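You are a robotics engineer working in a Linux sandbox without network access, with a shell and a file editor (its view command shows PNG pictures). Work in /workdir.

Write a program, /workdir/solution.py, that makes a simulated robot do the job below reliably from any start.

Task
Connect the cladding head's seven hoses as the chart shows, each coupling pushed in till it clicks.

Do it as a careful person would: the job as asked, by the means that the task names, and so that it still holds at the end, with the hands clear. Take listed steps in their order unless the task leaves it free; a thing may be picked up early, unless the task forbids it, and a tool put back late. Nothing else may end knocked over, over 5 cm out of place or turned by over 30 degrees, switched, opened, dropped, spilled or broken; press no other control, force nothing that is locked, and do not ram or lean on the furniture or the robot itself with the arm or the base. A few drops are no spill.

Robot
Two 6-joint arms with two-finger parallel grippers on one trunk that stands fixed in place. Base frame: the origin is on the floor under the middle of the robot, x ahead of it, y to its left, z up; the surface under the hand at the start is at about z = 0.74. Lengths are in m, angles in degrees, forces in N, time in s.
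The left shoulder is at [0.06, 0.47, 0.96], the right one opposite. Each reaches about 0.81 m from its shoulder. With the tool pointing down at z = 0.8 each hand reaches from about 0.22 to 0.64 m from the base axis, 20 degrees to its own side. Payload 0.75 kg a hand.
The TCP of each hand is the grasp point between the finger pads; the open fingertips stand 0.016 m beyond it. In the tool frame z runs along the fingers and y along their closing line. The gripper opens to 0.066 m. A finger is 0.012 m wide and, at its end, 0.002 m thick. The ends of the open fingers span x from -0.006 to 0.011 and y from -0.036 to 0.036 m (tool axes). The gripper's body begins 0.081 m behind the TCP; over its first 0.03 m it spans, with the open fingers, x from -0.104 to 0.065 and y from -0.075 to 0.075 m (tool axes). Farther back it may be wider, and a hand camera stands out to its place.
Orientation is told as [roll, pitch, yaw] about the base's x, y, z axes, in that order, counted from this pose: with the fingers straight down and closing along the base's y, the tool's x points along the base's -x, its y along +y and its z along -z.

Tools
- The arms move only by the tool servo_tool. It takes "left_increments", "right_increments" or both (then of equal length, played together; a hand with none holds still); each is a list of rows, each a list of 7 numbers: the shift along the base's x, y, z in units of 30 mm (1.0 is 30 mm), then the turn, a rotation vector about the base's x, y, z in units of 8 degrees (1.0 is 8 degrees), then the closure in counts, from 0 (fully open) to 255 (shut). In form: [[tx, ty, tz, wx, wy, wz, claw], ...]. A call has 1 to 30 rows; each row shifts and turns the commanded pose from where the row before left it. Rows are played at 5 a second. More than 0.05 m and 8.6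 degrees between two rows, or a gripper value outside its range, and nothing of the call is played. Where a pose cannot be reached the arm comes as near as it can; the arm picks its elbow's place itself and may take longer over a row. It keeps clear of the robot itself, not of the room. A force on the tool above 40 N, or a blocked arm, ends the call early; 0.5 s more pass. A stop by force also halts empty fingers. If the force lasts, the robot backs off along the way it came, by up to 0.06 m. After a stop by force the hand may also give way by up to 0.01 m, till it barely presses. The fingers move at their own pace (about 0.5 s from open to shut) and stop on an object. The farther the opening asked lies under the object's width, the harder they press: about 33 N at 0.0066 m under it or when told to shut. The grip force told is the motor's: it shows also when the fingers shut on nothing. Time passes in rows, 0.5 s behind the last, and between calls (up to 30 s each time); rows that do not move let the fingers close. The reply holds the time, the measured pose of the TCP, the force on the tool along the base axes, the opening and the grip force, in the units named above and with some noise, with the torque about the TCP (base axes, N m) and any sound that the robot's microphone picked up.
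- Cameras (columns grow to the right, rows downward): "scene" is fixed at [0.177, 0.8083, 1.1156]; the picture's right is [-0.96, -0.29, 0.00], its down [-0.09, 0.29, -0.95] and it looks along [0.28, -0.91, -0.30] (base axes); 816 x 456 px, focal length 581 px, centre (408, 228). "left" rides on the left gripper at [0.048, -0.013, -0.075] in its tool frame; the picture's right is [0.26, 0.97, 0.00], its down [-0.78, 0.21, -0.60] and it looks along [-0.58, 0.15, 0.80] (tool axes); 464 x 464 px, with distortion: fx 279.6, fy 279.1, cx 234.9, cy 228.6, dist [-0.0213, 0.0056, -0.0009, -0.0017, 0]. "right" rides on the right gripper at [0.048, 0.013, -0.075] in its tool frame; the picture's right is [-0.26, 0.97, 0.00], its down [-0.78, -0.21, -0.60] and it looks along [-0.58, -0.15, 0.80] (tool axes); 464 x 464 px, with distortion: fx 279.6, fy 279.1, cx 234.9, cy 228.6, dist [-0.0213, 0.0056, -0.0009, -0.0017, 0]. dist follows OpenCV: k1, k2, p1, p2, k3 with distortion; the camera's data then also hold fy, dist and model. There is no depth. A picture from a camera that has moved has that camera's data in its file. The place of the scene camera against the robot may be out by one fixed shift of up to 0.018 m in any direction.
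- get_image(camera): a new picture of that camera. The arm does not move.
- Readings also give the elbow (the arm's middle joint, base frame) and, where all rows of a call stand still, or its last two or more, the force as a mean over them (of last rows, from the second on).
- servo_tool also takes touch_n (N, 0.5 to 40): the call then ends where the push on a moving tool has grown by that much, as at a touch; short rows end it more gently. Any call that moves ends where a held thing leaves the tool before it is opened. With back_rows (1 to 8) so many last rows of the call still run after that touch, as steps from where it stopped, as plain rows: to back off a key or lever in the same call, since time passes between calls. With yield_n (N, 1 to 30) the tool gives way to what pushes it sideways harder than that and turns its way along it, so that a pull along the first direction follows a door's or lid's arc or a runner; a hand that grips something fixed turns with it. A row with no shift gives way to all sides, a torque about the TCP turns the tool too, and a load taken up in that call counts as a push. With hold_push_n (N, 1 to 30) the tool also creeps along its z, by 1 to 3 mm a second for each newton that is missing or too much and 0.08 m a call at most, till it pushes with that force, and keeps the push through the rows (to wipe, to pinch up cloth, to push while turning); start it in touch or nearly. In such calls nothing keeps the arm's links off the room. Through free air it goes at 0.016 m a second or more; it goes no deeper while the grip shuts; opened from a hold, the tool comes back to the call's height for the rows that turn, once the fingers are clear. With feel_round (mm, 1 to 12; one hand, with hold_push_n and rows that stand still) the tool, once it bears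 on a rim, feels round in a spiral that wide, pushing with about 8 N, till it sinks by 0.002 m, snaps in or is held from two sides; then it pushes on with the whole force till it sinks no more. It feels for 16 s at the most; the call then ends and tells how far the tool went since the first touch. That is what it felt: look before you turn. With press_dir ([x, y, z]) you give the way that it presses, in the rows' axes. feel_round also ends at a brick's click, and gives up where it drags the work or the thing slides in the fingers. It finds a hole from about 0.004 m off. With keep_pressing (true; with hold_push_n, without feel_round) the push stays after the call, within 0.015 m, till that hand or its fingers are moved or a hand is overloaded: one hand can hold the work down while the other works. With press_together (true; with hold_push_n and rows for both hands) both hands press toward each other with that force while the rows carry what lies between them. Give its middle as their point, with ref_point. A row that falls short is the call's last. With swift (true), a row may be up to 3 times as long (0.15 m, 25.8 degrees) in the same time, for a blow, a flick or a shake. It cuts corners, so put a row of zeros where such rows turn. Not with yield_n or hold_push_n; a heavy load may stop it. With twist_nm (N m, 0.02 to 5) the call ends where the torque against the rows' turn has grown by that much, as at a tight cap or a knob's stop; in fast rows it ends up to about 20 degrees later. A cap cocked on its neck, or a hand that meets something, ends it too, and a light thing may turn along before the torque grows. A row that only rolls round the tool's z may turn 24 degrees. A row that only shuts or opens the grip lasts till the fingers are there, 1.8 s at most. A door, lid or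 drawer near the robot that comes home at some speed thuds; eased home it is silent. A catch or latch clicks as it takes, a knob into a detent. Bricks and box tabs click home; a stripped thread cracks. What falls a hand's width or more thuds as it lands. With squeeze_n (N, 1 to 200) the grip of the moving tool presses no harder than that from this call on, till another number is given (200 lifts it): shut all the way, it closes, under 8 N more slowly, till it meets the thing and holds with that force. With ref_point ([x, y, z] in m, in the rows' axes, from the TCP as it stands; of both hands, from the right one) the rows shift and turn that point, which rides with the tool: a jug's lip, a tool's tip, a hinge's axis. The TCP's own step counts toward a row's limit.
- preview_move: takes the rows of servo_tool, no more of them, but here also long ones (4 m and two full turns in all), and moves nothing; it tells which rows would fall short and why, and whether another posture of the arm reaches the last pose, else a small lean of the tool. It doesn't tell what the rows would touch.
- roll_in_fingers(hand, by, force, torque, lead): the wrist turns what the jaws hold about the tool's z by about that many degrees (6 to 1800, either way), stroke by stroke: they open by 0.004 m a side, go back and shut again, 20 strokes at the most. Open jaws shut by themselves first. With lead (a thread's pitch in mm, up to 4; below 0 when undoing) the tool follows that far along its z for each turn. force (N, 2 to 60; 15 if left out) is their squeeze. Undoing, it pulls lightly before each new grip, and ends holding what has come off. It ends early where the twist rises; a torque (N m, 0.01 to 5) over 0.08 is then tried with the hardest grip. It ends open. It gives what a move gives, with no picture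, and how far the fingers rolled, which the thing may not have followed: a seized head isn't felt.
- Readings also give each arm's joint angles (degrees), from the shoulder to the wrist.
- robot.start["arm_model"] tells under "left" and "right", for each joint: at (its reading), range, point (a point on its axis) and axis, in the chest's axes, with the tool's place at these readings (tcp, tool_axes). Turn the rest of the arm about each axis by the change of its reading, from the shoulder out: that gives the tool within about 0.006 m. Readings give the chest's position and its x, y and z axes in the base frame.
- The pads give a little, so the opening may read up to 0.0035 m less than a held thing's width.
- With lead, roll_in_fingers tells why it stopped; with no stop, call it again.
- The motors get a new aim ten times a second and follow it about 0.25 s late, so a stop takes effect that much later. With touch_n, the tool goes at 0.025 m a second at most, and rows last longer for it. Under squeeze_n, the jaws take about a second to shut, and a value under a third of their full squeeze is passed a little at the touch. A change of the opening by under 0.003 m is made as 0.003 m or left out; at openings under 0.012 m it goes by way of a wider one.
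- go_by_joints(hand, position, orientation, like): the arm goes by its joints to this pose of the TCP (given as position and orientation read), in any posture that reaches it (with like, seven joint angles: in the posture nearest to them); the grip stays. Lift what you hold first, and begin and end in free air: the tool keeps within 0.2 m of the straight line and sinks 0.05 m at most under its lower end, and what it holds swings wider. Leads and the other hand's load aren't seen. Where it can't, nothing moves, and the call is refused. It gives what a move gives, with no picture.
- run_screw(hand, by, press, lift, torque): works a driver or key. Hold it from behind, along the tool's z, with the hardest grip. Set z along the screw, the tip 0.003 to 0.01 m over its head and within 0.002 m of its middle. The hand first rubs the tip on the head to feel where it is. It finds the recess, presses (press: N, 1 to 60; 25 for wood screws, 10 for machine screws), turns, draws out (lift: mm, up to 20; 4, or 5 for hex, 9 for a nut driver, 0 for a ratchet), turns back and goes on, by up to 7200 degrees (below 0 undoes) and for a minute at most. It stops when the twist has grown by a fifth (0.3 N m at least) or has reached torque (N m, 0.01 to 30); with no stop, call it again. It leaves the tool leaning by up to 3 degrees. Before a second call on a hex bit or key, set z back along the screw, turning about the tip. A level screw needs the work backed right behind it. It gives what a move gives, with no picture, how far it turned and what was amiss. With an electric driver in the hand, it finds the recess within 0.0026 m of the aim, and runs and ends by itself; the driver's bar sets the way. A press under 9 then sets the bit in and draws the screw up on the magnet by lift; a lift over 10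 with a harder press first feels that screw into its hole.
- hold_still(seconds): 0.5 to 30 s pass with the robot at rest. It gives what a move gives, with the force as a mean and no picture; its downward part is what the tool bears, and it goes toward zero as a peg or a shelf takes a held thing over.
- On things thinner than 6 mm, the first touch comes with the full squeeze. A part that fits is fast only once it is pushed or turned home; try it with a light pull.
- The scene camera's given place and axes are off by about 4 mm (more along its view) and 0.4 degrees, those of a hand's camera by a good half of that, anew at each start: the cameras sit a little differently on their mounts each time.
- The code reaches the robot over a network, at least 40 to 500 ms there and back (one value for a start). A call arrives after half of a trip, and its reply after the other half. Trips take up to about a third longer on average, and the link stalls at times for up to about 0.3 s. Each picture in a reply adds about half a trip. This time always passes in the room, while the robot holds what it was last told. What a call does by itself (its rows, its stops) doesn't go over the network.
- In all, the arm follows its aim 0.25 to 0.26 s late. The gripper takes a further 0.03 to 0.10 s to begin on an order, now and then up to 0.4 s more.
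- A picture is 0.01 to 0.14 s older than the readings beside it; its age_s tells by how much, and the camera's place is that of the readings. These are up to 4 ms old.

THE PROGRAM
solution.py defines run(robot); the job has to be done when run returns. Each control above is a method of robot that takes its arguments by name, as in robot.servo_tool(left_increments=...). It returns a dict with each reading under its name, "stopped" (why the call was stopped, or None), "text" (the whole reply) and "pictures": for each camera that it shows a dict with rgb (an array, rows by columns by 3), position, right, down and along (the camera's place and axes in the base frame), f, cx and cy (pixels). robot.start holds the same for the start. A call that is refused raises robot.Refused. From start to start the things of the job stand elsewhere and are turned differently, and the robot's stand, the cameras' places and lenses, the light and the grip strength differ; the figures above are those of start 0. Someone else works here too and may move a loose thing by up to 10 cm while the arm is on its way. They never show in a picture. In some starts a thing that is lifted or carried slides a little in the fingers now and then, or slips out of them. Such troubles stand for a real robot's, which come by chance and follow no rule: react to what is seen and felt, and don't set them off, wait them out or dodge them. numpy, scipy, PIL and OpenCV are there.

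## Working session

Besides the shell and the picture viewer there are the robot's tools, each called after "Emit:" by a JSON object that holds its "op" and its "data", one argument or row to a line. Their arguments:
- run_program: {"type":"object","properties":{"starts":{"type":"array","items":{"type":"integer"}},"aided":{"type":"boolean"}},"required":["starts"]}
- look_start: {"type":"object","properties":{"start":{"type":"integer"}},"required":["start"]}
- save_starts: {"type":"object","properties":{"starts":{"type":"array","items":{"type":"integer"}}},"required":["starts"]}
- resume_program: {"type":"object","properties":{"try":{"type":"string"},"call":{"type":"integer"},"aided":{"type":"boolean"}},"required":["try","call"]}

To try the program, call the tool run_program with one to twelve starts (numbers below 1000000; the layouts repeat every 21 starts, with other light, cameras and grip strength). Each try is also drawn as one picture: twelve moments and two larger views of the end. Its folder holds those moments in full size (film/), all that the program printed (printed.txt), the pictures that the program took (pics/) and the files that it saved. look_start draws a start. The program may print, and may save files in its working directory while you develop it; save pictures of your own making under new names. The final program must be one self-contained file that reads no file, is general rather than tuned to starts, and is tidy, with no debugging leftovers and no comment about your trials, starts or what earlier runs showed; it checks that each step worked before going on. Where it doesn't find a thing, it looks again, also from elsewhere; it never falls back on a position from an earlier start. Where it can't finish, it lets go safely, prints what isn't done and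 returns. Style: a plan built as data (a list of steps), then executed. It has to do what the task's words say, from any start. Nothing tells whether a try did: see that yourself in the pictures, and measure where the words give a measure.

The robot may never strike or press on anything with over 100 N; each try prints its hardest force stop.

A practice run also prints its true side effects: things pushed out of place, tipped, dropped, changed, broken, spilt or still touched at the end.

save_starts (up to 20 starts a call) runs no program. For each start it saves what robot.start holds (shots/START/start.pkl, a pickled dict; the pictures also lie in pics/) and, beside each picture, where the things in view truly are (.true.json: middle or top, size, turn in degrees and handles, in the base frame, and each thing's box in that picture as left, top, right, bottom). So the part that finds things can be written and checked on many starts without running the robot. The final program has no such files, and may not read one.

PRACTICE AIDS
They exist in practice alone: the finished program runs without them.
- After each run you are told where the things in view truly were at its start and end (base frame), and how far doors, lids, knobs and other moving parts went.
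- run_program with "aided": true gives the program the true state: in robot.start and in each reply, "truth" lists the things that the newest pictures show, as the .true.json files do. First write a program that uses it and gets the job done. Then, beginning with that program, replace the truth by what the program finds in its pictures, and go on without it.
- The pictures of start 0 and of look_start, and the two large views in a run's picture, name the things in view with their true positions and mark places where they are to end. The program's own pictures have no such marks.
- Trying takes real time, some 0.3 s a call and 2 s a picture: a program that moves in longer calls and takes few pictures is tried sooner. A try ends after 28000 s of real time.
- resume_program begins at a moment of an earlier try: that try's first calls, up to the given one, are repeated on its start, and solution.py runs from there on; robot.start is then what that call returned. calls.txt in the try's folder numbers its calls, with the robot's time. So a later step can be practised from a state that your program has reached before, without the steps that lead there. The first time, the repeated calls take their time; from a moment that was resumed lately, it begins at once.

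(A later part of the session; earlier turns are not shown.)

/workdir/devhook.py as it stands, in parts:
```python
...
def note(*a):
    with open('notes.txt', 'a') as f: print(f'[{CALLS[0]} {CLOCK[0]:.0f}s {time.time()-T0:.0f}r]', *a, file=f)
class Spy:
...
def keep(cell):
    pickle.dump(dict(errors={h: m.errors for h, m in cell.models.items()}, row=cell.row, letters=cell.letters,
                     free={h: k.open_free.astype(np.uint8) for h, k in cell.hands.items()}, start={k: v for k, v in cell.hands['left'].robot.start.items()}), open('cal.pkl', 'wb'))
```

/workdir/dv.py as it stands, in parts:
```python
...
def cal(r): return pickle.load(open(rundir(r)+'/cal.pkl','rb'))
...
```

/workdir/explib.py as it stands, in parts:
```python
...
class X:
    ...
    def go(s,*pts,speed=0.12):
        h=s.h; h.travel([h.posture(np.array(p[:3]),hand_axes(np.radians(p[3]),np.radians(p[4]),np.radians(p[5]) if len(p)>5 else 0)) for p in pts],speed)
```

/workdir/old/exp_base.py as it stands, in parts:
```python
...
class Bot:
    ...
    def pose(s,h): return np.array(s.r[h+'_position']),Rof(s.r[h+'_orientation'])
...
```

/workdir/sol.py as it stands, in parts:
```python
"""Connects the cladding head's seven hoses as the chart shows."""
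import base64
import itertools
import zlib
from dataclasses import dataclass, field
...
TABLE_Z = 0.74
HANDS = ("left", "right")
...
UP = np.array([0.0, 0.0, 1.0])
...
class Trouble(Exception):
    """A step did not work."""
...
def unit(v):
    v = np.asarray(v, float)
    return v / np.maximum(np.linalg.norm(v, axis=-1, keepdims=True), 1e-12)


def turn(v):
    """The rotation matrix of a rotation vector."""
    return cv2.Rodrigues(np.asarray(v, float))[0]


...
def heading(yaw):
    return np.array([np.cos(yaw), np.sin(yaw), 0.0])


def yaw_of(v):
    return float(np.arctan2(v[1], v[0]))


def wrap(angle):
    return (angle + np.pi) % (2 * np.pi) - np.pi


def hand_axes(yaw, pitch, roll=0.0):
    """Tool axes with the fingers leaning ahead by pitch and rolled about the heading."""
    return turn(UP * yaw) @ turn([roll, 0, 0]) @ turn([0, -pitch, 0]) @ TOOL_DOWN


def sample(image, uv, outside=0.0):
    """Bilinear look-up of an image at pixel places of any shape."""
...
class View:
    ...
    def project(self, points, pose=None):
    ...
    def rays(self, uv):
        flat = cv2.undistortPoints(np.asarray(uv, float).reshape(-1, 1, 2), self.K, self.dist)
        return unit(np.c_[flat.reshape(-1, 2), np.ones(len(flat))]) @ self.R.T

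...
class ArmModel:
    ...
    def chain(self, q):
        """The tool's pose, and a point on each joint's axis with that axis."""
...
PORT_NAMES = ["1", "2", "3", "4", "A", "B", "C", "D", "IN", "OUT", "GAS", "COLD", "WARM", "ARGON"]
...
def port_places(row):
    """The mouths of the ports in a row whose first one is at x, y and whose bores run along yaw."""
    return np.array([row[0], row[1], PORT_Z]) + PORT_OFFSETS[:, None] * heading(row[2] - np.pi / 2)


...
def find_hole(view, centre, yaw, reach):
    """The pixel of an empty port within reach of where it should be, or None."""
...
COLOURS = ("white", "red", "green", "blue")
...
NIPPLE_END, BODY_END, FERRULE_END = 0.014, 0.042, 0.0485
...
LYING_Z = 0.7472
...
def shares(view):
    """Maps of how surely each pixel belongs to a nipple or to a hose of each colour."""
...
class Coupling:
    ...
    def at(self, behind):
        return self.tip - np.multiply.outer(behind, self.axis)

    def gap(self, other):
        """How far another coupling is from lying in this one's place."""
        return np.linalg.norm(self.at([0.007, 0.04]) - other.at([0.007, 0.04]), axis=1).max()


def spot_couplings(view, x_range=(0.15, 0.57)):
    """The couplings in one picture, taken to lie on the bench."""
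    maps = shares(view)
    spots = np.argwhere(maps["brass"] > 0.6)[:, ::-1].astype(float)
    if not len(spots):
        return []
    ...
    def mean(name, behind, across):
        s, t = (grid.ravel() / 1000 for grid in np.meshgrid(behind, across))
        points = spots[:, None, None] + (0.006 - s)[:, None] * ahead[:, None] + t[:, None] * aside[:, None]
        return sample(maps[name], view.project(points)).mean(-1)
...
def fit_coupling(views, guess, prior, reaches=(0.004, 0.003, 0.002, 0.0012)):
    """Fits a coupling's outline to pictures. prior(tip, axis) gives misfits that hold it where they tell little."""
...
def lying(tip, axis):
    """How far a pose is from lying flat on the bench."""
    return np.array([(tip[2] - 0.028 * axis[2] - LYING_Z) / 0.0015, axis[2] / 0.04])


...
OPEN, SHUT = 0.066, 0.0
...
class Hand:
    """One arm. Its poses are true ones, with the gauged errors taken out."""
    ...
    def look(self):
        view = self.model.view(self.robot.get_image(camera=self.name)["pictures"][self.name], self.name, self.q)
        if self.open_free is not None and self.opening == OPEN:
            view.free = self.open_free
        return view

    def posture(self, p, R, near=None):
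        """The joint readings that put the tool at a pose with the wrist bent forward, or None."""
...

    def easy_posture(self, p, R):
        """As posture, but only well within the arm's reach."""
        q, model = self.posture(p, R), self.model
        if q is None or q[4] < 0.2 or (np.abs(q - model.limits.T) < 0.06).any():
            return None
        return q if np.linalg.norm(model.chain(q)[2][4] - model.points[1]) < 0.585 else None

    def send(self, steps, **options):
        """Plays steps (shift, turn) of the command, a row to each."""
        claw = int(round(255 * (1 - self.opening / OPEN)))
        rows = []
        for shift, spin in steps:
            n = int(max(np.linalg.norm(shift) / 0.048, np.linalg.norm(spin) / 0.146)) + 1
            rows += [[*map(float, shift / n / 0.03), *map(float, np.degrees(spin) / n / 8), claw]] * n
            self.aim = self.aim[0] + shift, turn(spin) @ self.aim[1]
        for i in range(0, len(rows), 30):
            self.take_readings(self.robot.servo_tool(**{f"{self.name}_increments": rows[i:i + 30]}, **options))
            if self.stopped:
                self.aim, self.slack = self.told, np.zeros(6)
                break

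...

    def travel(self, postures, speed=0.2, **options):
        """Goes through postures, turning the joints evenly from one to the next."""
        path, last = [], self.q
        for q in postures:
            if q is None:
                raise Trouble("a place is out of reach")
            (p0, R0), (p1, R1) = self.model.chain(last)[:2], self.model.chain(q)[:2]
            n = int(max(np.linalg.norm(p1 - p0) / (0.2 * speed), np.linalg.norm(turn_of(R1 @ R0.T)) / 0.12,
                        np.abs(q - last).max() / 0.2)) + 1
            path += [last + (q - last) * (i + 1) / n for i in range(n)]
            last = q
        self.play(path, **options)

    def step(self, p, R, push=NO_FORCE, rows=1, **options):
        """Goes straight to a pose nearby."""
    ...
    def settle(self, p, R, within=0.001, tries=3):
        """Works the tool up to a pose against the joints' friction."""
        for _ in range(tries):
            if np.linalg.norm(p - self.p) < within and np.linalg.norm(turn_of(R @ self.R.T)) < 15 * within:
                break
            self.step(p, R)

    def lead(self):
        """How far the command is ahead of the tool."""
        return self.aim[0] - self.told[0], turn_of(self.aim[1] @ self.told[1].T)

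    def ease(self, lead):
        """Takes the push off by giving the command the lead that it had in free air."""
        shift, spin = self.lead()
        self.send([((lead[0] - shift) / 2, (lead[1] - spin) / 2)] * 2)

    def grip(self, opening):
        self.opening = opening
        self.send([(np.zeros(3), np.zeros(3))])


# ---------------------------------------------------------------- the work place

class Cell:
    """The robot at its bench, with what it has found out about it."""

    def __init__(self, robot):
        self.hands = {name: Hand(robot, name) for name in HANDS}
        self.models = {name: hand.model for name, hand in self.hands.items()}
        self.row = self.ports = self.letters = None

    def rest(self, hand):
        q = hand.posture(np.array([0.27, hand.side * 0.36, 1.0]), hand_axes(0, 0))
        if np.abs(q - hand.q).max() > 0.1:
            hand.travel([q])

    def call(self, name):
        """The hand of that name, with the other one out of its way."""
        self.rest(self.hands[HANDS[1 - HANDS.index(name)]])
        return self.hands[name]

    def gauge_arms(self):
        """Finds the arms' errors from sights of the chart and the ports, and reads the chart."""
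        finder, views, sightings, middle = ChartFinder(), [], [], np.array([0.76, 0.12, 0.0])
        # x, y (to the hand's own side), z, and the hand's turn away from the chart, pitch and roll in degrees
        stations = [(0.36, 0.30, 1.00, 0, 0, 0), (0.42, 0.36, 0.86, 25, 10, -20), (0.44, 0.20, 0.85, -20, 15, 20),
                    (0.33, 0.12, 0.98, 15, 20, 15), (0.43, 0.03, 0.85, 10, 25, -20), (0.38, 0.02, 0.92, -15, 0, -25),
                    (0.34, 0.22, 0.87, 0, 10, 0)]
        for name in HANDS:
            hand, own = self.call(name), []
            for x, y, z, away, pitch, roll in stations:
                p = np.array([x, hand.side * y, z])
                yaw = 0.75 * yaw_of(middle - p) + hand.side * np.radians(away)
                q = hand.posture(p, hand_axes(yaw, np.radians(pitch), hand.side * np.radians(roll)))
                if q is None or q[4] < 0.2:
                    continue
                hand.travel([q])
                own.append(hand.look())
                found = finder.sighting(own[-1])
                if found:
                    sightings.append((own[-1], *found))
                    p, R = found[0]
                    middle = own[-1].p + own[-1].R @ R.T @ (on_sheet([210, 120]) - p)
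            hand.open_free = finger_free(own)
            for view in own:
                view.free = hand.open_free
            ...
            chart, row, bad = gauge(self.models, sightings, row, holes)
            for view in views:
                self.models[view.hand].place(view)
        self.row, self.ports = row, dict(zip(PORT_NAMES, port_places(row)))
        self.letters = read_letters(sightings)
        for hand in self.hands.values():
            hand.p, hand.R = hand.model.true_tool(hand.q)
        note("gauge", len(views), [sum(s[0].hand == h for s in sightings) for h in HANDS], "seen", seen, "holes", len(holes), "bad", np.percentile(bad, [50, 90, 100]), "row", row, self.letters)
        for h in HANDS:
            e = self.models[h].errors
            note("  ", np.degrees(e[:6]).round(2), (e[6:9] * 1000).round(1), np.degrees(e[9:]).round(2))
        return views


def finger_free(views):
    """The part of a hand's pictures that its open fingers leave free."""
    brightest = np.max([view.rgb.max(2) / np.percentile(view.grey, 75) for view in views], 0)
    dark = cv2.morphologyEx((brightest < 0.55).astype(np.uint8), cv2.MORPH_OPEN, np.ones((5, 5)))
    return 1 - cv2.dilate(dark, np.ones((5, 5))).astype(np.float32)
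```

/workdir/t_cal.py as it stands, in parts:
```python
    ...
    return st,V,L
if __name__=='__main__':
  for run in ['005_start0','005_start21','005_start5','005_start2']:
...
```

```bash
cd /workdir && cat old/exp3.py old/exp4.py; sed -n 8,75p runs/008_start0/notes.txt | cut -c1-150
```

```text
exec(open('/workdir/explib.py').read())
def run(robot):
    x=X(robot); h=x.h
    x.pick(0,12); x.front('1')
    def push(n,limit,step=0.002):
        for k in range(n):
            e=x.goal-h.p; e-=x.a*(e@x.a); hard=-h.force@x.a>6
            h.nudge(x.a*step+e+UP*step*0.4*hard,turn_of(x.R@h.R.T)+np.array([0,-1.5*step*hard,0])); x.st('push',x.goal)
            if k%4==3: h.look()
            if h.clicked or h.stopped or -h.force@x.a>limit: break
    push(22,21)
    h.look(); note(x.coup(0))
    if not h.clicked:
        h.nudge(h.told[0]-h.aim[0],turn_of(h.told[1]@h.aim[1].T)); x.st('relax',x.goal); h.grip(0.024); x.st('open',x.goal); h.look(); note(x.coup(0))
        x.goal=x.goal-x.a*0.021
        h.settle(x.goal+x.a*0.002,x.R); h.grip(SHUT); x.st('regrip',x.goal); h.look()
        push(30,36); h.look(); note(x.coup(0))
    h.nudge(h.told[0]-h.aim[0],turn_of(h.told[1]@h.aim[1].T)); x.st('relax',x.goal); h.look()
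    for k in range(14):
        e=x.goal-h.p; e-=x.a*(e@x.a)
        h.nudge(-x.a*0.003+e,turn_of(x.R@h.R.T)); x.st('pull',x.goal)
        if (h.p-x.goal)@x.a<-0.002: break
    h.look(); note(x.coup(0))
exec(open('/workdir/explib.py').read())
def run(robot):
    x=X(robot); h=x.h; rng=np.random.default_rng(0)
    x.pick(0,15)
    h.travel([h.posture(np.array([0.46,x.cell.ports['1'][1],0.82]),hand_axes(0,x.pitch))]); q0=h.q.copy(); note('dither')
    for k in range(24):
        p,R=h.model.chain(q0+np.radians(rng.uniform(-1,1,6)*[0.6,1.5,1.5,1.5,1.5,1.5]))[:2]; h.play([(p,R)])
    for off in ((1.5,0),(0,1.5),(0,-1.5),(-2.5,0),(0,2.5),(0,-2.5),(0,0)):
        x.front('1',off); f0=-h.force@x.a
        step(x,0.003,tag=''); step(x,0.003,tag='p0')
        for k in range(5):
            step(x,0.0015,2.5,tag='')
            if depth(x)>0.008 or -h.force@x.a>f0+9: break
        x.st(f'OFF {off} k {k}',x.goal); h.look()
        if off!=(0,0):
            step(x,-0.008,f0+h.force@x.a,tag='')
            while depth(x)>-0.003: step(x,-0.005,-2,tag='')
    d=depth(x); step(x,0,f0+h.force@x.a,'relax'); h.grip(0.021); x.st('open',x.goal); h.look(); note(x.coup(0))
    x.goal=x.goal-x.a*0.025
    h.settle(x.goal+x.a*0.007,x.R,tries=2); h.grip(SHUT); x.st('regrip',x.goal); h.look()
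    for k in range(14):
        step(x,0.0005,6 if k<2 else 3)
        if h.clicked or -h.force@x.a>35: break
    h.look(); note(x.coup(0)); step(x,0,h.force@x.a,'relax')
    for k in range(14):
        step(x,-0.0005,-2.5,'pull')
        if depth(x)<0: break
[46 63s 57r] front [-4.   0.6 -0.6] F [-2.5  1.1  0.6] w 0.0126 lag [ 1.8 -0.4 -1. ] [-0.2  0.1 -0. ]
[48 65s 59r] push [-1.9 -0.2  0.2] F [-2.7  1.5  0.3] w 0.0126 lag [ 1.7 -0.2 -1.1] [-0.1  0.1 -0.1]
[49 66s 60r] push [0.3 1.2 0.4] F [-2.6  1.8  1.2] w 0.0126 lag [ 1.5 -1.4 -1.6] [0.4 0.1 0.4]
[50 67s 61r] push [ 1.2 -0.6 -0.3] F [-5.8  3.4  1.7] w 0.0126 lag [ 2.6 -0.8 -1.3] [ 0.1  0.3 -0.1]
[51 68s 62r] push [ 1.3 -0.8 -0.6] F [-7.   3.9  2.9] w 0.0126 lag [ 4.5 -0.1 -0.7] [ 0.1  0.3 -0. ]
[53 69s 65r] push [ 3.1 -0.4 -1. ] F [-3.8  2.2 -1.2] w 0.0126 lag [4.7 0.3 1.2] [-0.1  0.1 -0.3]
[54 70s 66r] push [ 4.  -0.4 -1.2] F [-7.4  1.  -0.6] w 0.0126 lag [5.8 0.6 2.4] [-0.1  0.1  0. ]
[55 71s 67r] push [ 4.3 -0.5 -1.1] F [-7.   1.  -2.2] w 0.0126 lag [7.5 1.  4.3] [0.1 0.1 0.3]
[56 72s 68r] push [ 4.5 -0.5 -1.1] F [-7.   2.  -2.6] w 0.0126 lag [9.3 1.5 6.3] [0.1 0.1 0.1]
[58 73s 70r] push [ 5.1 -0.6  0.3] F [-8.8  1.8 -2.5] w 0.0126 lag [10.7  2.1  6.7] [ 0.3  0.2 -0.2]
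[59 74s 71r] push [ 5.3 -0.6  0.3] F [-8.7  1.6 -2. ] w 0.0126 lag [12.6  2.6  7.1] [ 0.3  0.2 -0.2]
[60 75s 72r] push [ 8.4 -0.4  0.7] F [-8.3  1.9 -1.4] w 0.0126 lag [11.4  3.   7.3] [-0.1 -0.5 -0.1]
[61 76s 74r] push [ 8.9 -0.8  1.3] F [-12.    3.5  -0.4] w 0.0126 lag [13.   3.7  6.8] [-0.   0.   0.1]
[63 77s 75r] push [ 9.3 -0.8  1.3] F [-13.6   3.2  -0.3] w 0.0126 lag [14.6  4.5  6.3] [-0.1  0.   0.2]
[64 78s 77r] push [ 9.7 -0.8  0.9] F [-16.7   3.3   1.7] w 0.0126 lag [16.2  5.2  6.2] [-0.1 -0.1  0. ]
[65 79s 78r] push [10.5 -0.9 -0.5] F [-20.5   5.4   4.9] w 0.0126 lag [17.4  6.   7.5] [-0.   0.  -0.1]
[66 80s 79r] push [10.6 -1.  -0.5] F [-20.1   3.9   1.2] w 0.0126 lag [19.3  6.9  8.8] [0.1 0.1 0.1]
[68 81s 81r] push [10.8 -1.  -0.6] F [-22.    5.    3.7] w 0.0126 lag [21.1  7.8 10.2] [0.2 0.2 0.1]
[70 81s 82r] {'name': 'white hose coupling', 'centre': [0.528, 0.27, 0.777], 'size': [0.014, 0.014, 0.042], 'yaw': -89.0, 'tilt': 92, 'foot_top_z': [0
[71 82s 83r] relax [10.7 -0.5 -0.6] F [-2.   0.9  7.8] w 0.0126 lag [ 0.1 -0.5  0. ] [0.2 0.2 0.1]
[72 84s 84r] open [10.9 -0.1 -0.7] F [-0.1  0.  -0.7] w 0.0244 lag [-0.1 -0.9  0.1] [0.4 0.2 0.1]
[74 84s 85r] {'name': 'white hose coupling', 'centre': [0.528, 0.27, 0.777], 'size': [0.014, 0.014, 0.042], 'yaw': -90.0, 'tilt': 92, 'foot_top_z': [0
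[78 88s 89r] regrip [ 2.1 -0.3  0.7] F [ 2.8 -1.4 -1.2] w 0.0045 lag [ 1.3 -1.5  8.1] [-0.4 -0.4  0. ]
[80 90s 91r] push [2.1 0.3 2.2] F [-1.7  0.3  0.1] w 0.0045 lag [ 3.3 -1.8  5.9] [-0.1 -0.  -0.2]
[81 90s 93r] push [ 2.6 -0.4  3.2] F [-6.7  0.9  0.3] w 0.0045 lag [ 4.8 -1.4  2.7] [-0.2  0.1 -0.1]
[82 91s 94r] push [ 3.2 -1.   2.3] F [-6.6  2.2  1.4] w 0.0045 lag [ 6.2 -0.5  1.2] [-0.2  0.1 -0.2]
[83 92s 96r] push [ 3.3 -1.8  0.8] F [-7.8  2.   0.8] w 0.0045 lag [8.  1.2 1.2] [ 0.2 -0.1  0.1]
[85 94s 98r] push [ 3.8 -2.1  0.3] F [-10.    3.    2.8] w 0.0045 lag [9.5 3.2 1.7] [ 0.2 -0.1 -0.1]
[86 95s 100r] push [ 4.1 -2.   0.2] F [-10.3   3.1   1.6] w 0.0045 lag [11.2  5.2  2.4] [ 0.3 -0.1 -0.4]
[87 96s 102r] push [ 4.4 -2.1 -0. ] F [-13.5   2.6   1.8] w 0.0045 lag [12.9  7.2  3.2] [ 0.2  0.  -0.4]
[88 96s 103r] push [ 4.5 -2.  -0.1] F [-12.4   2.3   2.9] w 0.0045 lag [14.9  9.2  4.1] [-0.   0.1 -0.2]
[90 98s 106r] push [ 4.7 -2.  -0.1] F [-14.    1.2   2.1] w 0.0045 lag [16.7 11.2  5. ] [-0.2  0.2 -0.2]
[91 98s 107r] push [ 5.2 -1.5 -0. ] F [-15.1   0.9   1.1] w 0.0045 lag [18.2 12.6  5.8] [-0.   0.1  0. ]
[92 99s 109r] push [ 5.4 -1.8 -0. ] F [-16.6   0.7   1.6] w 0.0045 lag [20.1 14.4  6.7] [-0.   0.1 -0.2]
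[93 100s 110r] push [ 6.2 -1.7  0.3] F [-16.7   0.5   1.4] w 0.0045 lag [21.3 16.1  7.2] [-0.  -0.1  0.1]
[95 102s 113r] push [ 6.3 -1.7  0.2] F [-18.7   0.4   1.4] w 0.0045 lag [23.2 17.8  7.8] [-0.  -0.1  0. ]
[96 102s 114r] push [ 6.4 -1.6 -0.2] F [-20.2   1.1   2. ] w 0.0045 lag [25.1 19.3  8.8] [ 0.1 -0.1 -0.5]
[97 103s 116r] push [ 6.7 -1.2 -0.2] F [-21.    1.6   1.3] w 0.0045 lag [26.8 20.5  9.8] [ 0.2  0.1 -0.8]
[98 104s 117r] push [ 7.2 -1.5 -0.5] F [-23.3   2.3   2.7] w 0.0045 lag [28.3 22.  11.1] [ 0.1  0.2 -0.3]
[100 106s 120r]    >> None ['heard: snap']
[100 106s 120r] push [ 9.1 -0.7 -0.1] F [-17.9   0.8   1. ] w 0.0045 lag [28.4 22.6 12. ] [-0.  -0.1  0.4]
[101 106s 121r] push [10.8  0.   0.4] F [-23.4  -0.3   0. ] w 0.0045 lag [28.7 22.5 12.5] [-0.1 -0.3  0.5]
[102 107s 123r] push [11.4 -0.5  1.6] F [-23.    0.4   1.5] w 0.0045 lag [30.1 23.  11.7] [ 0.2  0.2 -0.2]
[103 108s 124r] push [12.1 -1.2  0.9] F [-26.7   1.    2.5] w 0.0045 lag [31.4 24.1 11.6] [ 0.  -0.1 -0.4]
[105 110s 127r] push [12.2 -1.4  0.4] F [-27.5   1.    3.2] w 0.0045 lag [33.3 25.5 12. ] [-0.1 -0.  -0.5]
[106 110s 128r] push [12.8 -1.7 -0.2] F [-29.9   2.1   3.9] w 0.0045 lag [34.7 27.1 12.9] [-0.1  0.1  0.1]
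[107 111s 130r] push [13.  -1.7 -0.1] F [-31.7   0.4   3.3] w 0.0045 lag [36.5 28.7 13.8] [ 0.1  0.2 -0.1]
[108 112s 131r] push [13.4 -2.  -0.2] F [-32.7   1.9   3.5] w 0.0045 lag [38.2 30.6 14.8] [ 0.1  0.3 -0.1]
[110 113s 134r] push [14.1 -2.3  0. ] F [-32.1   1.4   3.5] w 0.0045 lag [39.5 32.8 15.6] [-0.1  0.2  0.1]
[111 114s 136r] push [14.5 -2.6  0. ] F [-35.    1.8   3.6] w 0.0045 lag [41.1 35.3 16.4] [-0.1  0.1 -0.1]
[112 115s 137r] push [14.6 -2.7 -0.1] F [-35.1   0.4   3.7] w 0.0045 lag [43.  38.  17.3] [-0.1 -0.  -0.4]
[113 116s 139r] push [14.8 -2.6 -0.2] F [-36.4   1.3   2.9] w 0.0045 lag [44.8 40.5 18.2] [-0.1 -0.  -0.5]
[116 116s 142r] {'name': 'white hose coupling', 'centre': [0.533, 0.27, 0.778], 'size': [0.014, 0.014, 0.042], 'yaw': -90.0, 'tilt': 91, 'foot_top_z':
[117 118s 144r] relax [ 9.7 -2.5 -2.2] F [-11.    3.4   6.8] w 0.0045 lag [ 5.1 -0.1  1.9] [ 0.4  0.8 -0.1]
[119 120s 147r] pull [ 8.4 -1.7 -1.9] F [-3.1  0.9  5.3] w 0.0045 lag [3.4 1.5 3.9] [-0.   0.2 -0.3]
[120 120s 148r] pull [ 7.1 -0.4 -0.6] F [ 0.9 -2.5  2. ] w 0.0045 lag [1.7 1.9 4.6] [-0.4 -0.5 -0.2]
[121 121s 150r] pull [6.2 0.1 0. ] F [ 3.7 -2.5 -0.9] w 0.0045 lag [-0.4  1.7  4.5] [-0.2 -0.5 -0. ]
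[122 122s 151r] pull [5.6 1.1 0.5] F [ 6.  -2.3 -1.3] w 0.0045 lag [-2.8  0.6  4. ] [ 0.  -0.5  0. ]
[123 123s 153r] pull [5.2 1.6 1.1] F [ 8.  -2.2 -0.8] w 0.0045 lag [-5.4 -1.   2.9] [-0.1 -0.3 -0.1]
[124 124s 155r] pull [4.6 2.3 1.7] F [ 9.9 -2.9 -1.1] w 0.0045 lag [-7.8 -3.3  1.1] [ 0.1 -0.2  0.6]
[125 125s 156r] pull [4.1 2.  1.7] F [10.9 -2.2 -0.8] w 0.0045 lag [-10.3  -5.3  -0.6] [-0.1 -0.1 -0. ]
[126 126s 157r] pull [4.3 2.3 1.5] F [12.1 -2.7 -1.1] w 0.0045 lag [-13.5  -7.6  -2. ] [-0.2 -0.2  0.5]
[127 127s 159r] pull [3.8 2.5 1.5] F [15.6 -2.8 -0.1] w 0.0045 lag [-16.  -10.2  -3.6] [-0.2 -0.5  0.4]
[128 128s 160r] pull [3.2 2.  1.5] F [15.  -1.3 -1.1] w 0.0045 lag [-18.4 -12.1  -5.1] [-0.2 -0.5  0.3]
[129 129s 162r] pull [0.8 1.3 1.4] F [12.9  0.2 -0.3] w 0.0045 lag [-19.1 -13.5  -6.5] [0.4 0.  0.2]
[130 130s 163r]    >> None ['heard: pop']
[130 130s 163r] pull [-18.4 -13.5  -4.9] F [ 1.3 -1.1 -0.2] w 0.0045 lag [-3.1  0.1 -1.9] [ 0.3  1.8 -1.8]
[132 130s 165r] {'name': 'white hose coupling', 'centre': [0.506, 0.255, 0.77], 'size': [0.014, 0.014, 0.042], 'yaw': -91.0, 'tilt': 90, 'foot_top_z':
```

```bash
cd /workdir && python3 - <<'E'
s=open('parts/p40_couplings.py').read()
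s=s.replace('''        return np.linalg.norm(self.at([0.007, 0.04]) - other.at([0.007, 0.04]), axis=1).max()
''','''        return np.linalg.norm(self.at([0.007, 0.04]) - other.at([0.007, 0.04]), axis=1).max()

    def in_tool(self, p, R):
        return Coupling(self.colour, (self.tip - p) @ R, self.axis @ R, self.score)

    def in_base(self, p, R):
        return Coupling(self.colour, p + R @ self.tip, R @ self.axis, self.score)
''')
s=s.rstrip()+'''


def track(view, held, touching=None):
    """Where a coupling now is in the fingers that took it as held. touching is a plane that its tip bears on."""
    normal = np.cross(held.axis, [0, 1, 0])

    def prior(tip, axis):
        now = Coupling(held.colour, tip, axis).in_tool(*view.tool)
        slide = now.at(0.03) - held.at(0.03)
        return np.array([slide @ held.axis / 0.003, slide @ normal / (0.003 if touching else 0.001), slide[1] / 0.0001,
                         (now.axis - held.axis)[1] / 0.004, now.axis @ normal / 0.1,
                         (tip - touching[0]) @ touching[1] / 0.0005 if touching else 0.0])
    best = None
    for pivot, slide in itertools.product((0, 0.25, -0.25, 0.5, -0.5), (0, 0.006, -0.006, 0.012)):
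        axis = turn([0, pivot, 0]) @ held.axis
        guess = Coupling(held.colour, held.at(0.03 - slide) + 0.03 * axis, axis)
        found = fit_coupling([view], guess.in_base(*view.tool), prior)
        best = found if best is None or found.score > best.score + 0.03 else best
        if best.score > 0.8 * held.score:
            break
    return best.in_tool(*view.tool)


'''
open('parts/p40_couplings.py','w').write(s)
E
cat > parts/p45_bench.py <<'E'
# ---------------------------------------------------------------- the hoses on the bench

MAP_PIXEL = 0.0015
MAP_CORNER = np.array([0.14, -0.72])
HOSE_STEP, HOSE_STEPS = 0.005, 79
HOME_DEPTH = 0.013
UNTRACED = 40.0


def map_at(chart, points):
    return sample(chart, (points[..., 1::-1] - MAP_CORNER[::-1]) / MAP_PIXEL)


class Bench:
    """A map of the hoses and the loose couplings, from pictures taken above them."""

    def __init__(self, views):
        x, y = MAP_CORNER[:, None, None] + MAP_PIXEL * np.mgrid[:266, :960]
        grid = np.stack([x, y, np.full_like(x, TABLE_Z + 0.004)], -1)
        sums, total, sights = dict.fromkeys(COLOURS, 0.0), 1e-6, []
        for view in views:
            uv = view.project(grid)
            weight = (sample(view.free, uv) > 0.99) * (0.3 / np.linalg.norm(grid - view.p, axis=-1)) ** 14
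            total = total + weight
            for colour in COLOURS:
                sums[colour] = sums[colour] + weight * sample(shares(view)[colour], uv)
            sights += [(found, view) for found in spot_couplings(view)]
        self.maps = {}
        for colour in COLOURS:
            share = (sums[colour] / total).astype(np.float32)
            wide = cv2.morphologyEx(share, cv2.MORPH_OPEN, np.ones((19, 19)))
            self.maps[colour] = cv2.GaussianBlur(share - wide, (0, 0), 0.9)
        fitted = []
        for found, view in sorted(sights, key=lambda sight: np.linalg.norm(sight[0].tip - sight[1].p) - sight[0].score):
            if all(found.gap(known) > 0.011 for known in fitted):
                found = fit_coupling([view], found, lying, reaches=(0.003, 0.002))
                fitted += [found] if found.score > 0.3 else []
        self.loose, self.ways = [], {}
        for found in sorted(fitted, key=lambda found: -found.score):
            if all(found.gap(known) > 0.008 and np.linalg.norm(found.at(0.007) - known.at(0.007)) > 0.005
                   for known in self.loose):
                self.loose.append(found)

    def of_colour(self, colour):
        return [coupling for coupling in self.loose if coupling.colour == colour]

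    def clutter(self, points):
        return sum(map_at(chart, points) for chart in self.maps.values())

    def follow(self, coupling):
        """The likely ways of a coupling's hose: for each step their places, headings, costs and forerunners."""
        if coupling in self.ways:
            return self.ways[coupling]
        places, yaws = coupling.at([FERRULE_END])[:, :2], np.array([yaw_of(-coupling.axis)])
        bends, costs = np.zeros(1), np.zeros(1)
        choices, steps = np.radians([-24, -16, -9, -4, 0, 4, 9, 16, 24]), []
        for _ in range(HOSE_STEPS + 3):
            parents = np.repeat(np.arange(len(yaws)), len(choices))
            bend = np.tile(choices, len(yaws))
            yaws = yaws[parents] + bend
            places = places[parents] + HOSE_STEP * np.c_[np.cos(yaws), np.sin(yaws)]
            costs = (costs[parents] + 1 - np.minimum(map_at(self.maps[coupling.colour], places) / 0.8, 1)
                     + 3 * bend ** 2 + 8 * (bend - bends[parents]) ** 2)
            order = np.argsort(costs)
            cells = np.round(np.c_[places / 0.0025, yaws / 0.15][order]).astype(np.int64) @ [1 << 24, 1 << 12, 1]
            kept = order[np.sort(np.unique(cells, return_index=True)[1])[:1200]]
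            places, yaws, bends, costs = places[kept], yaws[kept], bend[kept], costs[kept]
            steps.append((places, yaws, costs, parents[kept]))
        self.ways[coupling] = steps
        return steps

    def way(self, coupling, other):
        """How ill the best way from a coupling fits a hose that ends at another, and its last step."""
        raised = other.tip[2] > TABLE_Z + 0.025
        short, play = (8, 0.008) if raised else (0, 0.003)
        end, best = other.at(FERRULE_END + HOSE_STEP * short)[:2], (UNTRACED, None, None)
        for step in range(HOSE_STEPS - short - 8, HOSE_STEPS - short + 3):
            places, yaws, costs, _ = self.follow(coupling)[step]
            costs = (costs + (np.linalg.norm(places - end, axis=1) / play) ** 2
                     + (wrap(yaws - yaw_of(other.axis)) / 0.3) ** 2 + ((step + 1.5 + short - HOSE_STEPS) / 2) ** 2)
            if costs.min() < best[0]:
                best = costs.min(), step, costs.argmin()
        return best

    def path(self, coupling, ends=()):
        """The places along a coupling's hose, as far as it can be followed."""
        others = [other for other in (*self.of_colour(coupling.colour), *ends) if other is not coupling]
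        _, step, index = min([(UNTRACED, 55, 0)] + [self.way(coupling, other) for other in others],
                             key=lambda way: way[0])
        path = []
        for places, _, _, parents in self.follow(coupling)[step::-1]:
            path.append(places[index])
            index = parents[index]
        return np.array(path[::-1])

    def curl(self, coupling):
        """1 if a coupling's hose bends round to its left, -1 if to its right."""
        yaws = np.unwrap([yaw_of(step) for step in np.diff(self.path(coupling)[:56], axis=0)])
        return 1 if yaws[-1] < yaws[0] else -1

    def mates(self, plugged):
        """How ill each loose coupling fits as a plugged one's other end, with the rest paired off."""
        loose = self.of_colour(plugged.colour)
        pairs = {frozenset(pair): min(self.way(*pair)[0], self.way(*pair[::-1])[0])
                 for pair in itertools.combinations(loose, 2)}

        def paired(rest):
            if len(rest) < 2:
                return len(rest) * UNTRACED / 2
            return min(UNTRACED / 2 + paired(rest[1:]),
                       *(pairs[frozenset((rest[0], other))] + paired([c for c in rest[1:] if c is not other])
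                         for other in rest[1:]))
        return {coupling: self.way(coupling, plugged)[0] + paired([c for c in loose if c is not coupling])
                for coupling in loose}


E
python3 - <<'E'
s=open('/workdir/parts/p50_hand.py').read()
a=s.index('    def easy_posture'); b=s.index('    def send(')
s=s[:a]+'''    def strain(self, p, R):
        """How near a pose is to the end of the arm's reach: 0 well within it, infinite beyond."""
        q, model = self.posture(p, R), self.model
        if q is None or q[4] < 0.2 or (np.abs(q - model.limits.T) < 0.06).any():
            return np.inf
        stretch = np.linalg.norm(model.chain(q)[2][4] - model.points[1])
        return np.inf if stretch > 0.587 else max(0, stretch - 0.54) / 0.025 + max(0, 0.35 - q[4]) / 0.1

    def easiest(self, options):
        """Of options (cost, p, R), in rising order of cost, the one that costs least with its strain."""
        best = np.inf, None, None
        for cost, p, R in options:
            if cost < best[0]:
                best = min(best, (cost + self.strain(p, R), p, R), key=lambda option: option[0])
        return best

'''+s[b:]
s=s.replace("Of options (cost, p, R), in rising order of cost, the one","Of options (cost, p, R) the one")
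s=s.replace('''    def travel(self, postures, speed=0.2, **options):
        """Goes through postures, turning the joints evenly from one to the next."""
        path, last = [], self.q
        for q in postures:
            if q is None:
''','''    def travel(self, poses, speed=0.25):
        """Goes through poses in free air, turning the joints evenly from one to the next."""
        path, last = [], self.q
        for p, R in poses:
            q = None if p is None else self.posture(p, R)
            if q is None:
''').replace('''        self.play(path, **options)

    def step''','''        self.play(path)
        if self.stopped:
            raise Trouble(self.stopped)

    def step''')
s=s.rstrip()+'''

    def rise(self, by=0.06):
        """Draws the fingers back along their length."""
        self.step(self.p - by * self.R[:, 2], self.R, rows=3)


'''
open('/workdir/parts/p50_hand.py','w').write(s)
E
cat > parts/p55_grasp.py <<'E'
# ---------------------------------------------------------------- ways to hold a coupling

BODY_WIDTHS = 0.0110, 0.0145
HOSE_WIDTHS = 0.0025, 0.0090
BLOCK_TOP_Z = 0.80


@dataclass
class Grasp:
    """Where the fingers go round a coupling: how far behind its tip, and how far to its left and right."""
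    hold: float
    left: float
    right: float
    cost: float


def find_grasp(coupling, clutter):
    """The grasp with most room for the fingers. clutter(points) tells what else lies on the bench."""
    ahead = heading(yaw_of(coupling.axis))
    aside, across = np.cross(UP, ahead), np.arange(0.0095, 0.021, 0.001)
    grasps = []
    for cost, hold in ((0.0, 0.03), (0.3, 0.026), (0.5, 0.033), (0.8, 0.022), (1.5, 0.019)):
        stations = coupling.at(hold + np.linspace(-0.003, 0.011, 8)) - 0.002 * UP
        reaches = []
        for side in (aside, -aside):
            taken = clutter(stations[:, None] + across[:, None] * side).mean(0)
            room = across[np.argmax(np.r_[taken[:-1] > 0.2, True])]
            reaches.append(np.clip(room - 0.004, 0.0088, 0.015))
            cost += 3 * min(1.0, taken[1:4].mean() / 0.5) + (0.015 - reaches[-1]) / 0.01
        grasps.append(Grasp(hold, *reaches, cost))
    return min(grasps, key=lambda grasp: grasp.cost)


def finger_points(p, R, opening, heights=(0.0,)):
    """Points on the fingers' outer faces, at heights above their ends."""
    return p + np.array([[x, side * (opening / 2 + 0.002 + 0.43 * height), 0.016 - height]
                         for height in heights for x in (-0.0018 - 0.15 * height, 0.0086 + 0.15 * height)
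                         for side in (-1, 1)]) @ R.T


def held_pose(held, tip, yaw, rise=0.0, roll=0.0):
    """The tool's pose that puts a held coupling's tip at a place, heading along yaw."""
    left = unit([0, 1, 0] - held.axis[1] * held.axis)
    R = turn(UP * yaw) @ turn([0, -rise, 0]) @ turn([roll, 0, 0]) @ np.array([held.axis, left, np.cross(held.axis, left)])
    return tip - R @ held.tip, R


USUAL_HOLD = Coupling("white", np.array([-0.029, 0.0, 0.02]), np.array([-0.966, 0.0, 0.259]))


E
python3 - <<'E'
s=open('/workdir/parts/p60_cell.py').read()
a=s.index('    def gauge_arms'); b=s.index('def finger_free')
g=s[a:b].replace('''                q = hand.posture(p, hand_axes(yaw, np.radians(pitch), hand.side * np.radians(roll)))
                if q is None or q[4] < 0.2:
                    continue
                hand.travel([q])
''','''                R = hand_axes(yaw, np.radians(pitch), hand.side * np.radians(roll))
                if np.isinf(hand.strain(p, R)):
                    continue
                hand.travel([(p, R)])
''').replace("        return views\n","        self.along = heading(row[2])\n        keep(self)\n")
open('/workdir/parts/p60_cell.py','w').write('''# ---------------------------------------------------------------- the work place

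# Where a hand looks down from: x, y (to its own side) and pitch in degrees. It rests at the last one.
SURVEY = [(0.28, 0.04, -12), (0.33, 0.22, -18), (0.34, 0.41, -18)]
SECOND_SURVEY = [(0.34, 0.11, -5), (0.40, 0.31, -12), (0.36, 0.52, -15)]


'''+s[b:].rstrip()+'''


class Cell:
    """The robot at its bench, with what it has found out about it."""

    def __init__(self, robot):
        self.hands = {name: Hand(robot, name) for name in HANDS}
        self.models = {name: hand.model for name, hand in self.hands.items()}
        self.row = self.along = self.ports = self.letters = None
        self.plugged = {}

    def other(self, hand):
        return self.hands[HANDS[1 - HANDS.index(hand.name)]]

    @staticmethod
    def station(hand, x, y, pitch):
        return np.array([x, hand.side * y, 0.98]), hand_axes(0, np.radians(pitch))

    def rest(self, hand):
        p, R = self.station(hand, *SURVEY[-1])
        if np.linalg.norm(p - hand.p) > 0.03:
            hand.opening = OPEN
            hand.travel([(p, R)], speed=0.35)

    def call(self, hand):
        """Makes way for a hand."""
        self.rest(self.other(hand))
        return hand

'''+g.replace("self.call(name), []","self.call(self.hands[name]), []").rstrip()+'''

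    def survey(self, closely=False):
        """Looks over the whole bench."""
        stations = sorted(SURVEY + SECOND_SURVEY * closely, key=lambda station: station[1])
        first, second = sorted(self.hands.values(), key=lambda hand: abs(hand.p[1]) + hand.p[2])
        views = []
        for hand, order in ((first, stations), (second, stations[::-1])):
            self.call(hand).opening = OPEN
            for station in order:
                p, R = self.station(hand, *station)
                if np.linalg.norm(p - hand.p) > 0.03:
                    hand.travel([(p, R)], speed=0.35)
                views.append(hand.look())
        note("SURVEY", [v.n for v in views])
        return Bench(views)

    def seated(self, port, colour):
        """A coupling as it sits when it is home in a port."""
        return Coupling(colour, self.ports[port] + HOME_DEPTH * self.along, self.along)

''')
E
cat > parts/p70_skills.py <<'E'
    # ------------------------------------------------------------ taking up and putting down

    def fingers_clear(self, p, R, opening):
        """Whether the fingers keep off the blocks and the plugged couplings."""
        points = finger_points(p, R, opening, np.arange(0, 0.07, 0.007))
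        ahead = (points - self.ports["1"]) @ self.along
        if ((ahead > -0.003) & (points[:, 2] < BLOCK_TOP_Z + 0.004)).any():
            return False
        for port, colour in self.plugged.items():
            body = (self.seated(port, colour).at(np.arange(0.015, 0.055, 0.005)) - p) @ R
            height = 0.016 - body[:, 2]
            if ((height > -0.009) & (np.abs(body[:, 0] - 0.0034) < 0.014 + 0.15 * height)
                    & (np.abs(body[:, 1]) < opening / 2 + 0.01 + 0.43 * height)).any():
                return False
        return True

    def grasp_pose(self, hand, coupling, grasp):
        """The cost and the tool's pose for a grasp; the cost is infinite where the hand can't get at it."""
        held, opening, options = coupling.at(grasp.hold), grasp.left + grasp.right, []
        for pitch, roll in itertools.product((15, 21, 9, 27), (0, 10, -10)):
            R = hand_axes(yaw_of(coupling.axis), np.radians(pitch) + np.arcsin(coupling.axis[2]), np.radians(roll))
            z = max(TABLE_Z + 0.0012, held[2] - 0.0062) - finger_points(0, R, opening)[:, 2].min()
            p = held + R[:, 2] * (z - held[2]) / R[2, 2] + R[:, 1] * (grasp.left - grasp.right) / 2
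            if self.fingers_clear(p, R, opening):
                options.append((grasp.cost + abs(pitch - 16) / 10 + abs(roll) / 8, p, R))
        return hand.easiest(options)

    def take_up(self, hand, coupling, grasp):
        """Takes a loose coupling by its body and tells how it lies in the fingers."""
        _, p, R = self.grasp_pose(self.call(hand), coupling, grasp)
        hand.opening = OPEN
        aside = np.sign(R[1, 1] * hand.side) * R[:, 1]
        hand.travel([hand.easiest((i, p - 0.085 * R[:, 2] + shift * aside, R)
                                  for i, shift in enumerate((0.045, -0.045, 0.0)))[1:]])
        views = [hand.look()]
        near = [found for found in spot_couplings(views[0])
                if found.colour == coupling.colour and found.gap(coupling) < 0.012]
        coupling = fit_coupling(views, min(near, key=coupling.gap) if near else coupling, lying)
        if coupling.score < 0.3:
            raise Trouble("the coupling is no longer where it lay")
        _, p, R = self.grasp_pose(hand, coupling, grasp)
        if p is None:
            raise Trouble("the fingers can't get at the coupling")
        hand.travel([(p - 0.04 * R[:, 2], R)])
        views.append(hand.look())
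        coupling = fit_coupling(views, coupling, lambda tip, axis: 0.3 * lying(tip, axis))
        if coupling.score < 0.3:
            raise Trouble("the coupling is no longer where it lay")
        grasp = find_grasp(coupling, lambda points: sum(
            sample(shares(views[1])[colour], views[1].project(points)) for colour in COLOURS))
        _, p, R = self.grasp_pose(hand, coupling, grasp)
        note("take", hand.name, coupling.colour, coupling.tip, round(np.degrees(yaw_of(coupling.axis))), "slope", round(coupling.axis[2], 2), "score", round(coupling.score, 2), grasp)
        if p is None:
            raise Trouble("the fingers can't get at the coupling")
        hand.opening = grasp.left + grasp.right
        for above in (0.022, 0.013, 0.005, 0.0):
            hand.step(p - above * R[:, 2], R, rows=2)
        note("   down", ((hand.p - p) * 1000).round(1), hand.force)
        hand.grip(SHUT)
        if not BODY_WIDTHS[0] < hand.width < BODY_WIDTHS[1]:
            raise Trouble("the fingers missed the coupling's body")
        view = hand.look()
        p, R = view.tool
        axis = unit(coupling.axis - R[:, 1] * (coupling.axis @ R[:, 1]))
        between = Coupling(coupling.colour, coupling.tip - R[:, 1] * ((coupling.tip - p) @ R[:, 1]), axis)
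        held = fit_coupling([view], between, lambda tip, axis: np.array(
            [(tip - 0.028 * axis - between.at(0.028))[2] / 0.0004, (axis - between.axis)[2] / 0.012])).in_tool(p, R)
        note("   held", hand.width, (held.tip * 1000).round(1), held.axis.round(3), round(held.score, 2))
        if held.score < 0.25:
            raise Trouble("the coupling can't be made out in the fingers")
        hand.rise()
        self.check_hold(hand)
        return held

    @staticmethod
    def check_hold(hand):
        if hand.width < BODY_WIDTHS[0]:
            raise Trouble("the coupling slipped out of the fingers")

    @staticmethod
    def carrying(hand, held, tip, rise=0, yaw=0.0):
        """The cost and pose of carrying a coupling at a place, turned as little from yaw as the reach allows."""
        options = [(inward / 15 + roll / 15 + more / 10,
                    *held_pose(held, np.array(tip), yaw - hand.side * np.radians(inward), np.radians(rise + more),
                               -hand.side * np.radians(roll)))
                   for inward, roll, more in itertools.product((0, 20, 40), (0, 15, 30), (0, 15, 30))]
        return hand.easiest(sorted(options, key=lambda option: option[0]))

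    def laying(self, hand, held, y, side):
        """The costs and poses that lay a hanging hose down with its free end to one side of y."""
        return [self.carrying(hand, held, [x, y + side * aside, z], rise) for x, aside, z, rise in
                ((0.395, 0.16, 1.175, 25), (0.395, 0.16, 1.09, 20), (0.385, 0.08, 0.995, 10), (0.405, 0.02, 0.89, 0))]

    def hang_and_lay(self, hand, held, y, side):
        """Lifts a whole hose off the bench by one end, and lays its other end down to one side of y."""
        x0, y0, _ = held.in_base(hand.p, hand.R).tip
        inward = hand.side * max(hand.side * y0, 0.06)
        way = [self.carrying(hand, held, [(x0 + 0.4) / 2, (y0 + inward) / 2, 0.97], 10),
               self.carrying(hand, held, [0.4, inward, 1.175], 25)]
        down = self.laying(hand, held, y, side)
        hand.travel([pose[1:] for pose in way + down[:1]], speed=0.18)
        self.check_hold(hand)
        hand.travel([pose[1:] for pose in down[1:]], speed=0.15)
        self.check_hold(hand)

    def carry(self, hand, held, y):
        """Carries the end of a hose whose other end is plugged over to y."""
        now = held.in_base(hand.p, hand.R)
        way = [self.carrying(hand, held, [(now.tip[0] + 0.4) / 2, now.tip[1], 0.88], yaw=yaw_of(now.axis) * 0.7),
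               self.carrying(hand, held, [0.42, (now.tip[1] + 3 * y) / 4, 0.88])]
        hand.travel([pose[1:] for pose in way if np.isfinite(pose[0])], speed=0.15)
        self.check_hold(hand)

    def put_down(self, hand, held, tip, yaw):
        """Lays a held coupling on the bench and lets it go."""
        _, p, R = self.setting_down(hand, held, tip, yaw)
        hand.travel([(p if p is None else p + 0.04 * UP, R), (p, R)], speed=0.1)
        hand.grip(0.026)
        hand.rise(0.08)

    @staticmethod
    def setting_down(hand, held, tip, yaw):
        return hand.easiest((roll / 15, *held_pose(held, tip + 0.008 * UP, yaw, 0.0, -hand.side * np.radians(roll)))
                            for roll in (0, 10, 20, 28))

    def passing_place(self, giver, bench):
        """A clear place where one hand can put a coupling down for the other: its tip and heading."""
        taker, options = self.other(giver), []
        ring = np.array([radius * heading(yaw) for radius in (0.008, 0.02, 0.032) for yaw in np.arange(12) * np.pi / 6])
        yaw = taker.side * np.radians(35)
        for x, y in itertools.product(np.arange(0.36, 0.45, 0.02), np.arange(0.03, 0.13, 0.015)):
            coupling = Coupling("white", np.array([x, taker.side * y, LYING_Z]), heading(yaw))
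            cost = self.setting_down(giver, USUAL_HOLD, coupling.tip, yaw)[0]
            options.append((0.5 * cost + 12 * bench.clutter(coupling.at(0.028) + ring).mean() + abs(y - 0.09) / 0.04,
                            coupling.tip))
        return min(options, key=lambda option: option[0])[1], yaw

    def let_go(self, hand):
        """Puts down whatever a hand holds, and takes the hand up."""
        if hand.opening == SHUT and hand.width > HOSE_WIDTHS[0] and hand.p[2] > TABLE_Z + 0.035:
            y = hand.side * max(hand.side * hand.p[1], 0.05)
            with contextlib.suppress(Trouble):
                hand.step(hand.p - 0.02 * self.along + 0.015 * UP, hand.R, rows=2)
                self.put_down(hand, USUAL_HOLD, np.array([0.42, y, LYING_Z]), 0.0)
        if hand.opening == SHUT:
            hand.grip(0.024)
        if hand.p[2] < 0.83:
            with contextlib.suppress(Trouble):
                hand.rise()

    # ------------------------------------------------------------ plugging

    def plugging(self, hand, held, port):
        """The cost of plugging a held coupling into a port, and the tool's axes for it."""
        tip = self.ports[port] + 0.009 * self.along
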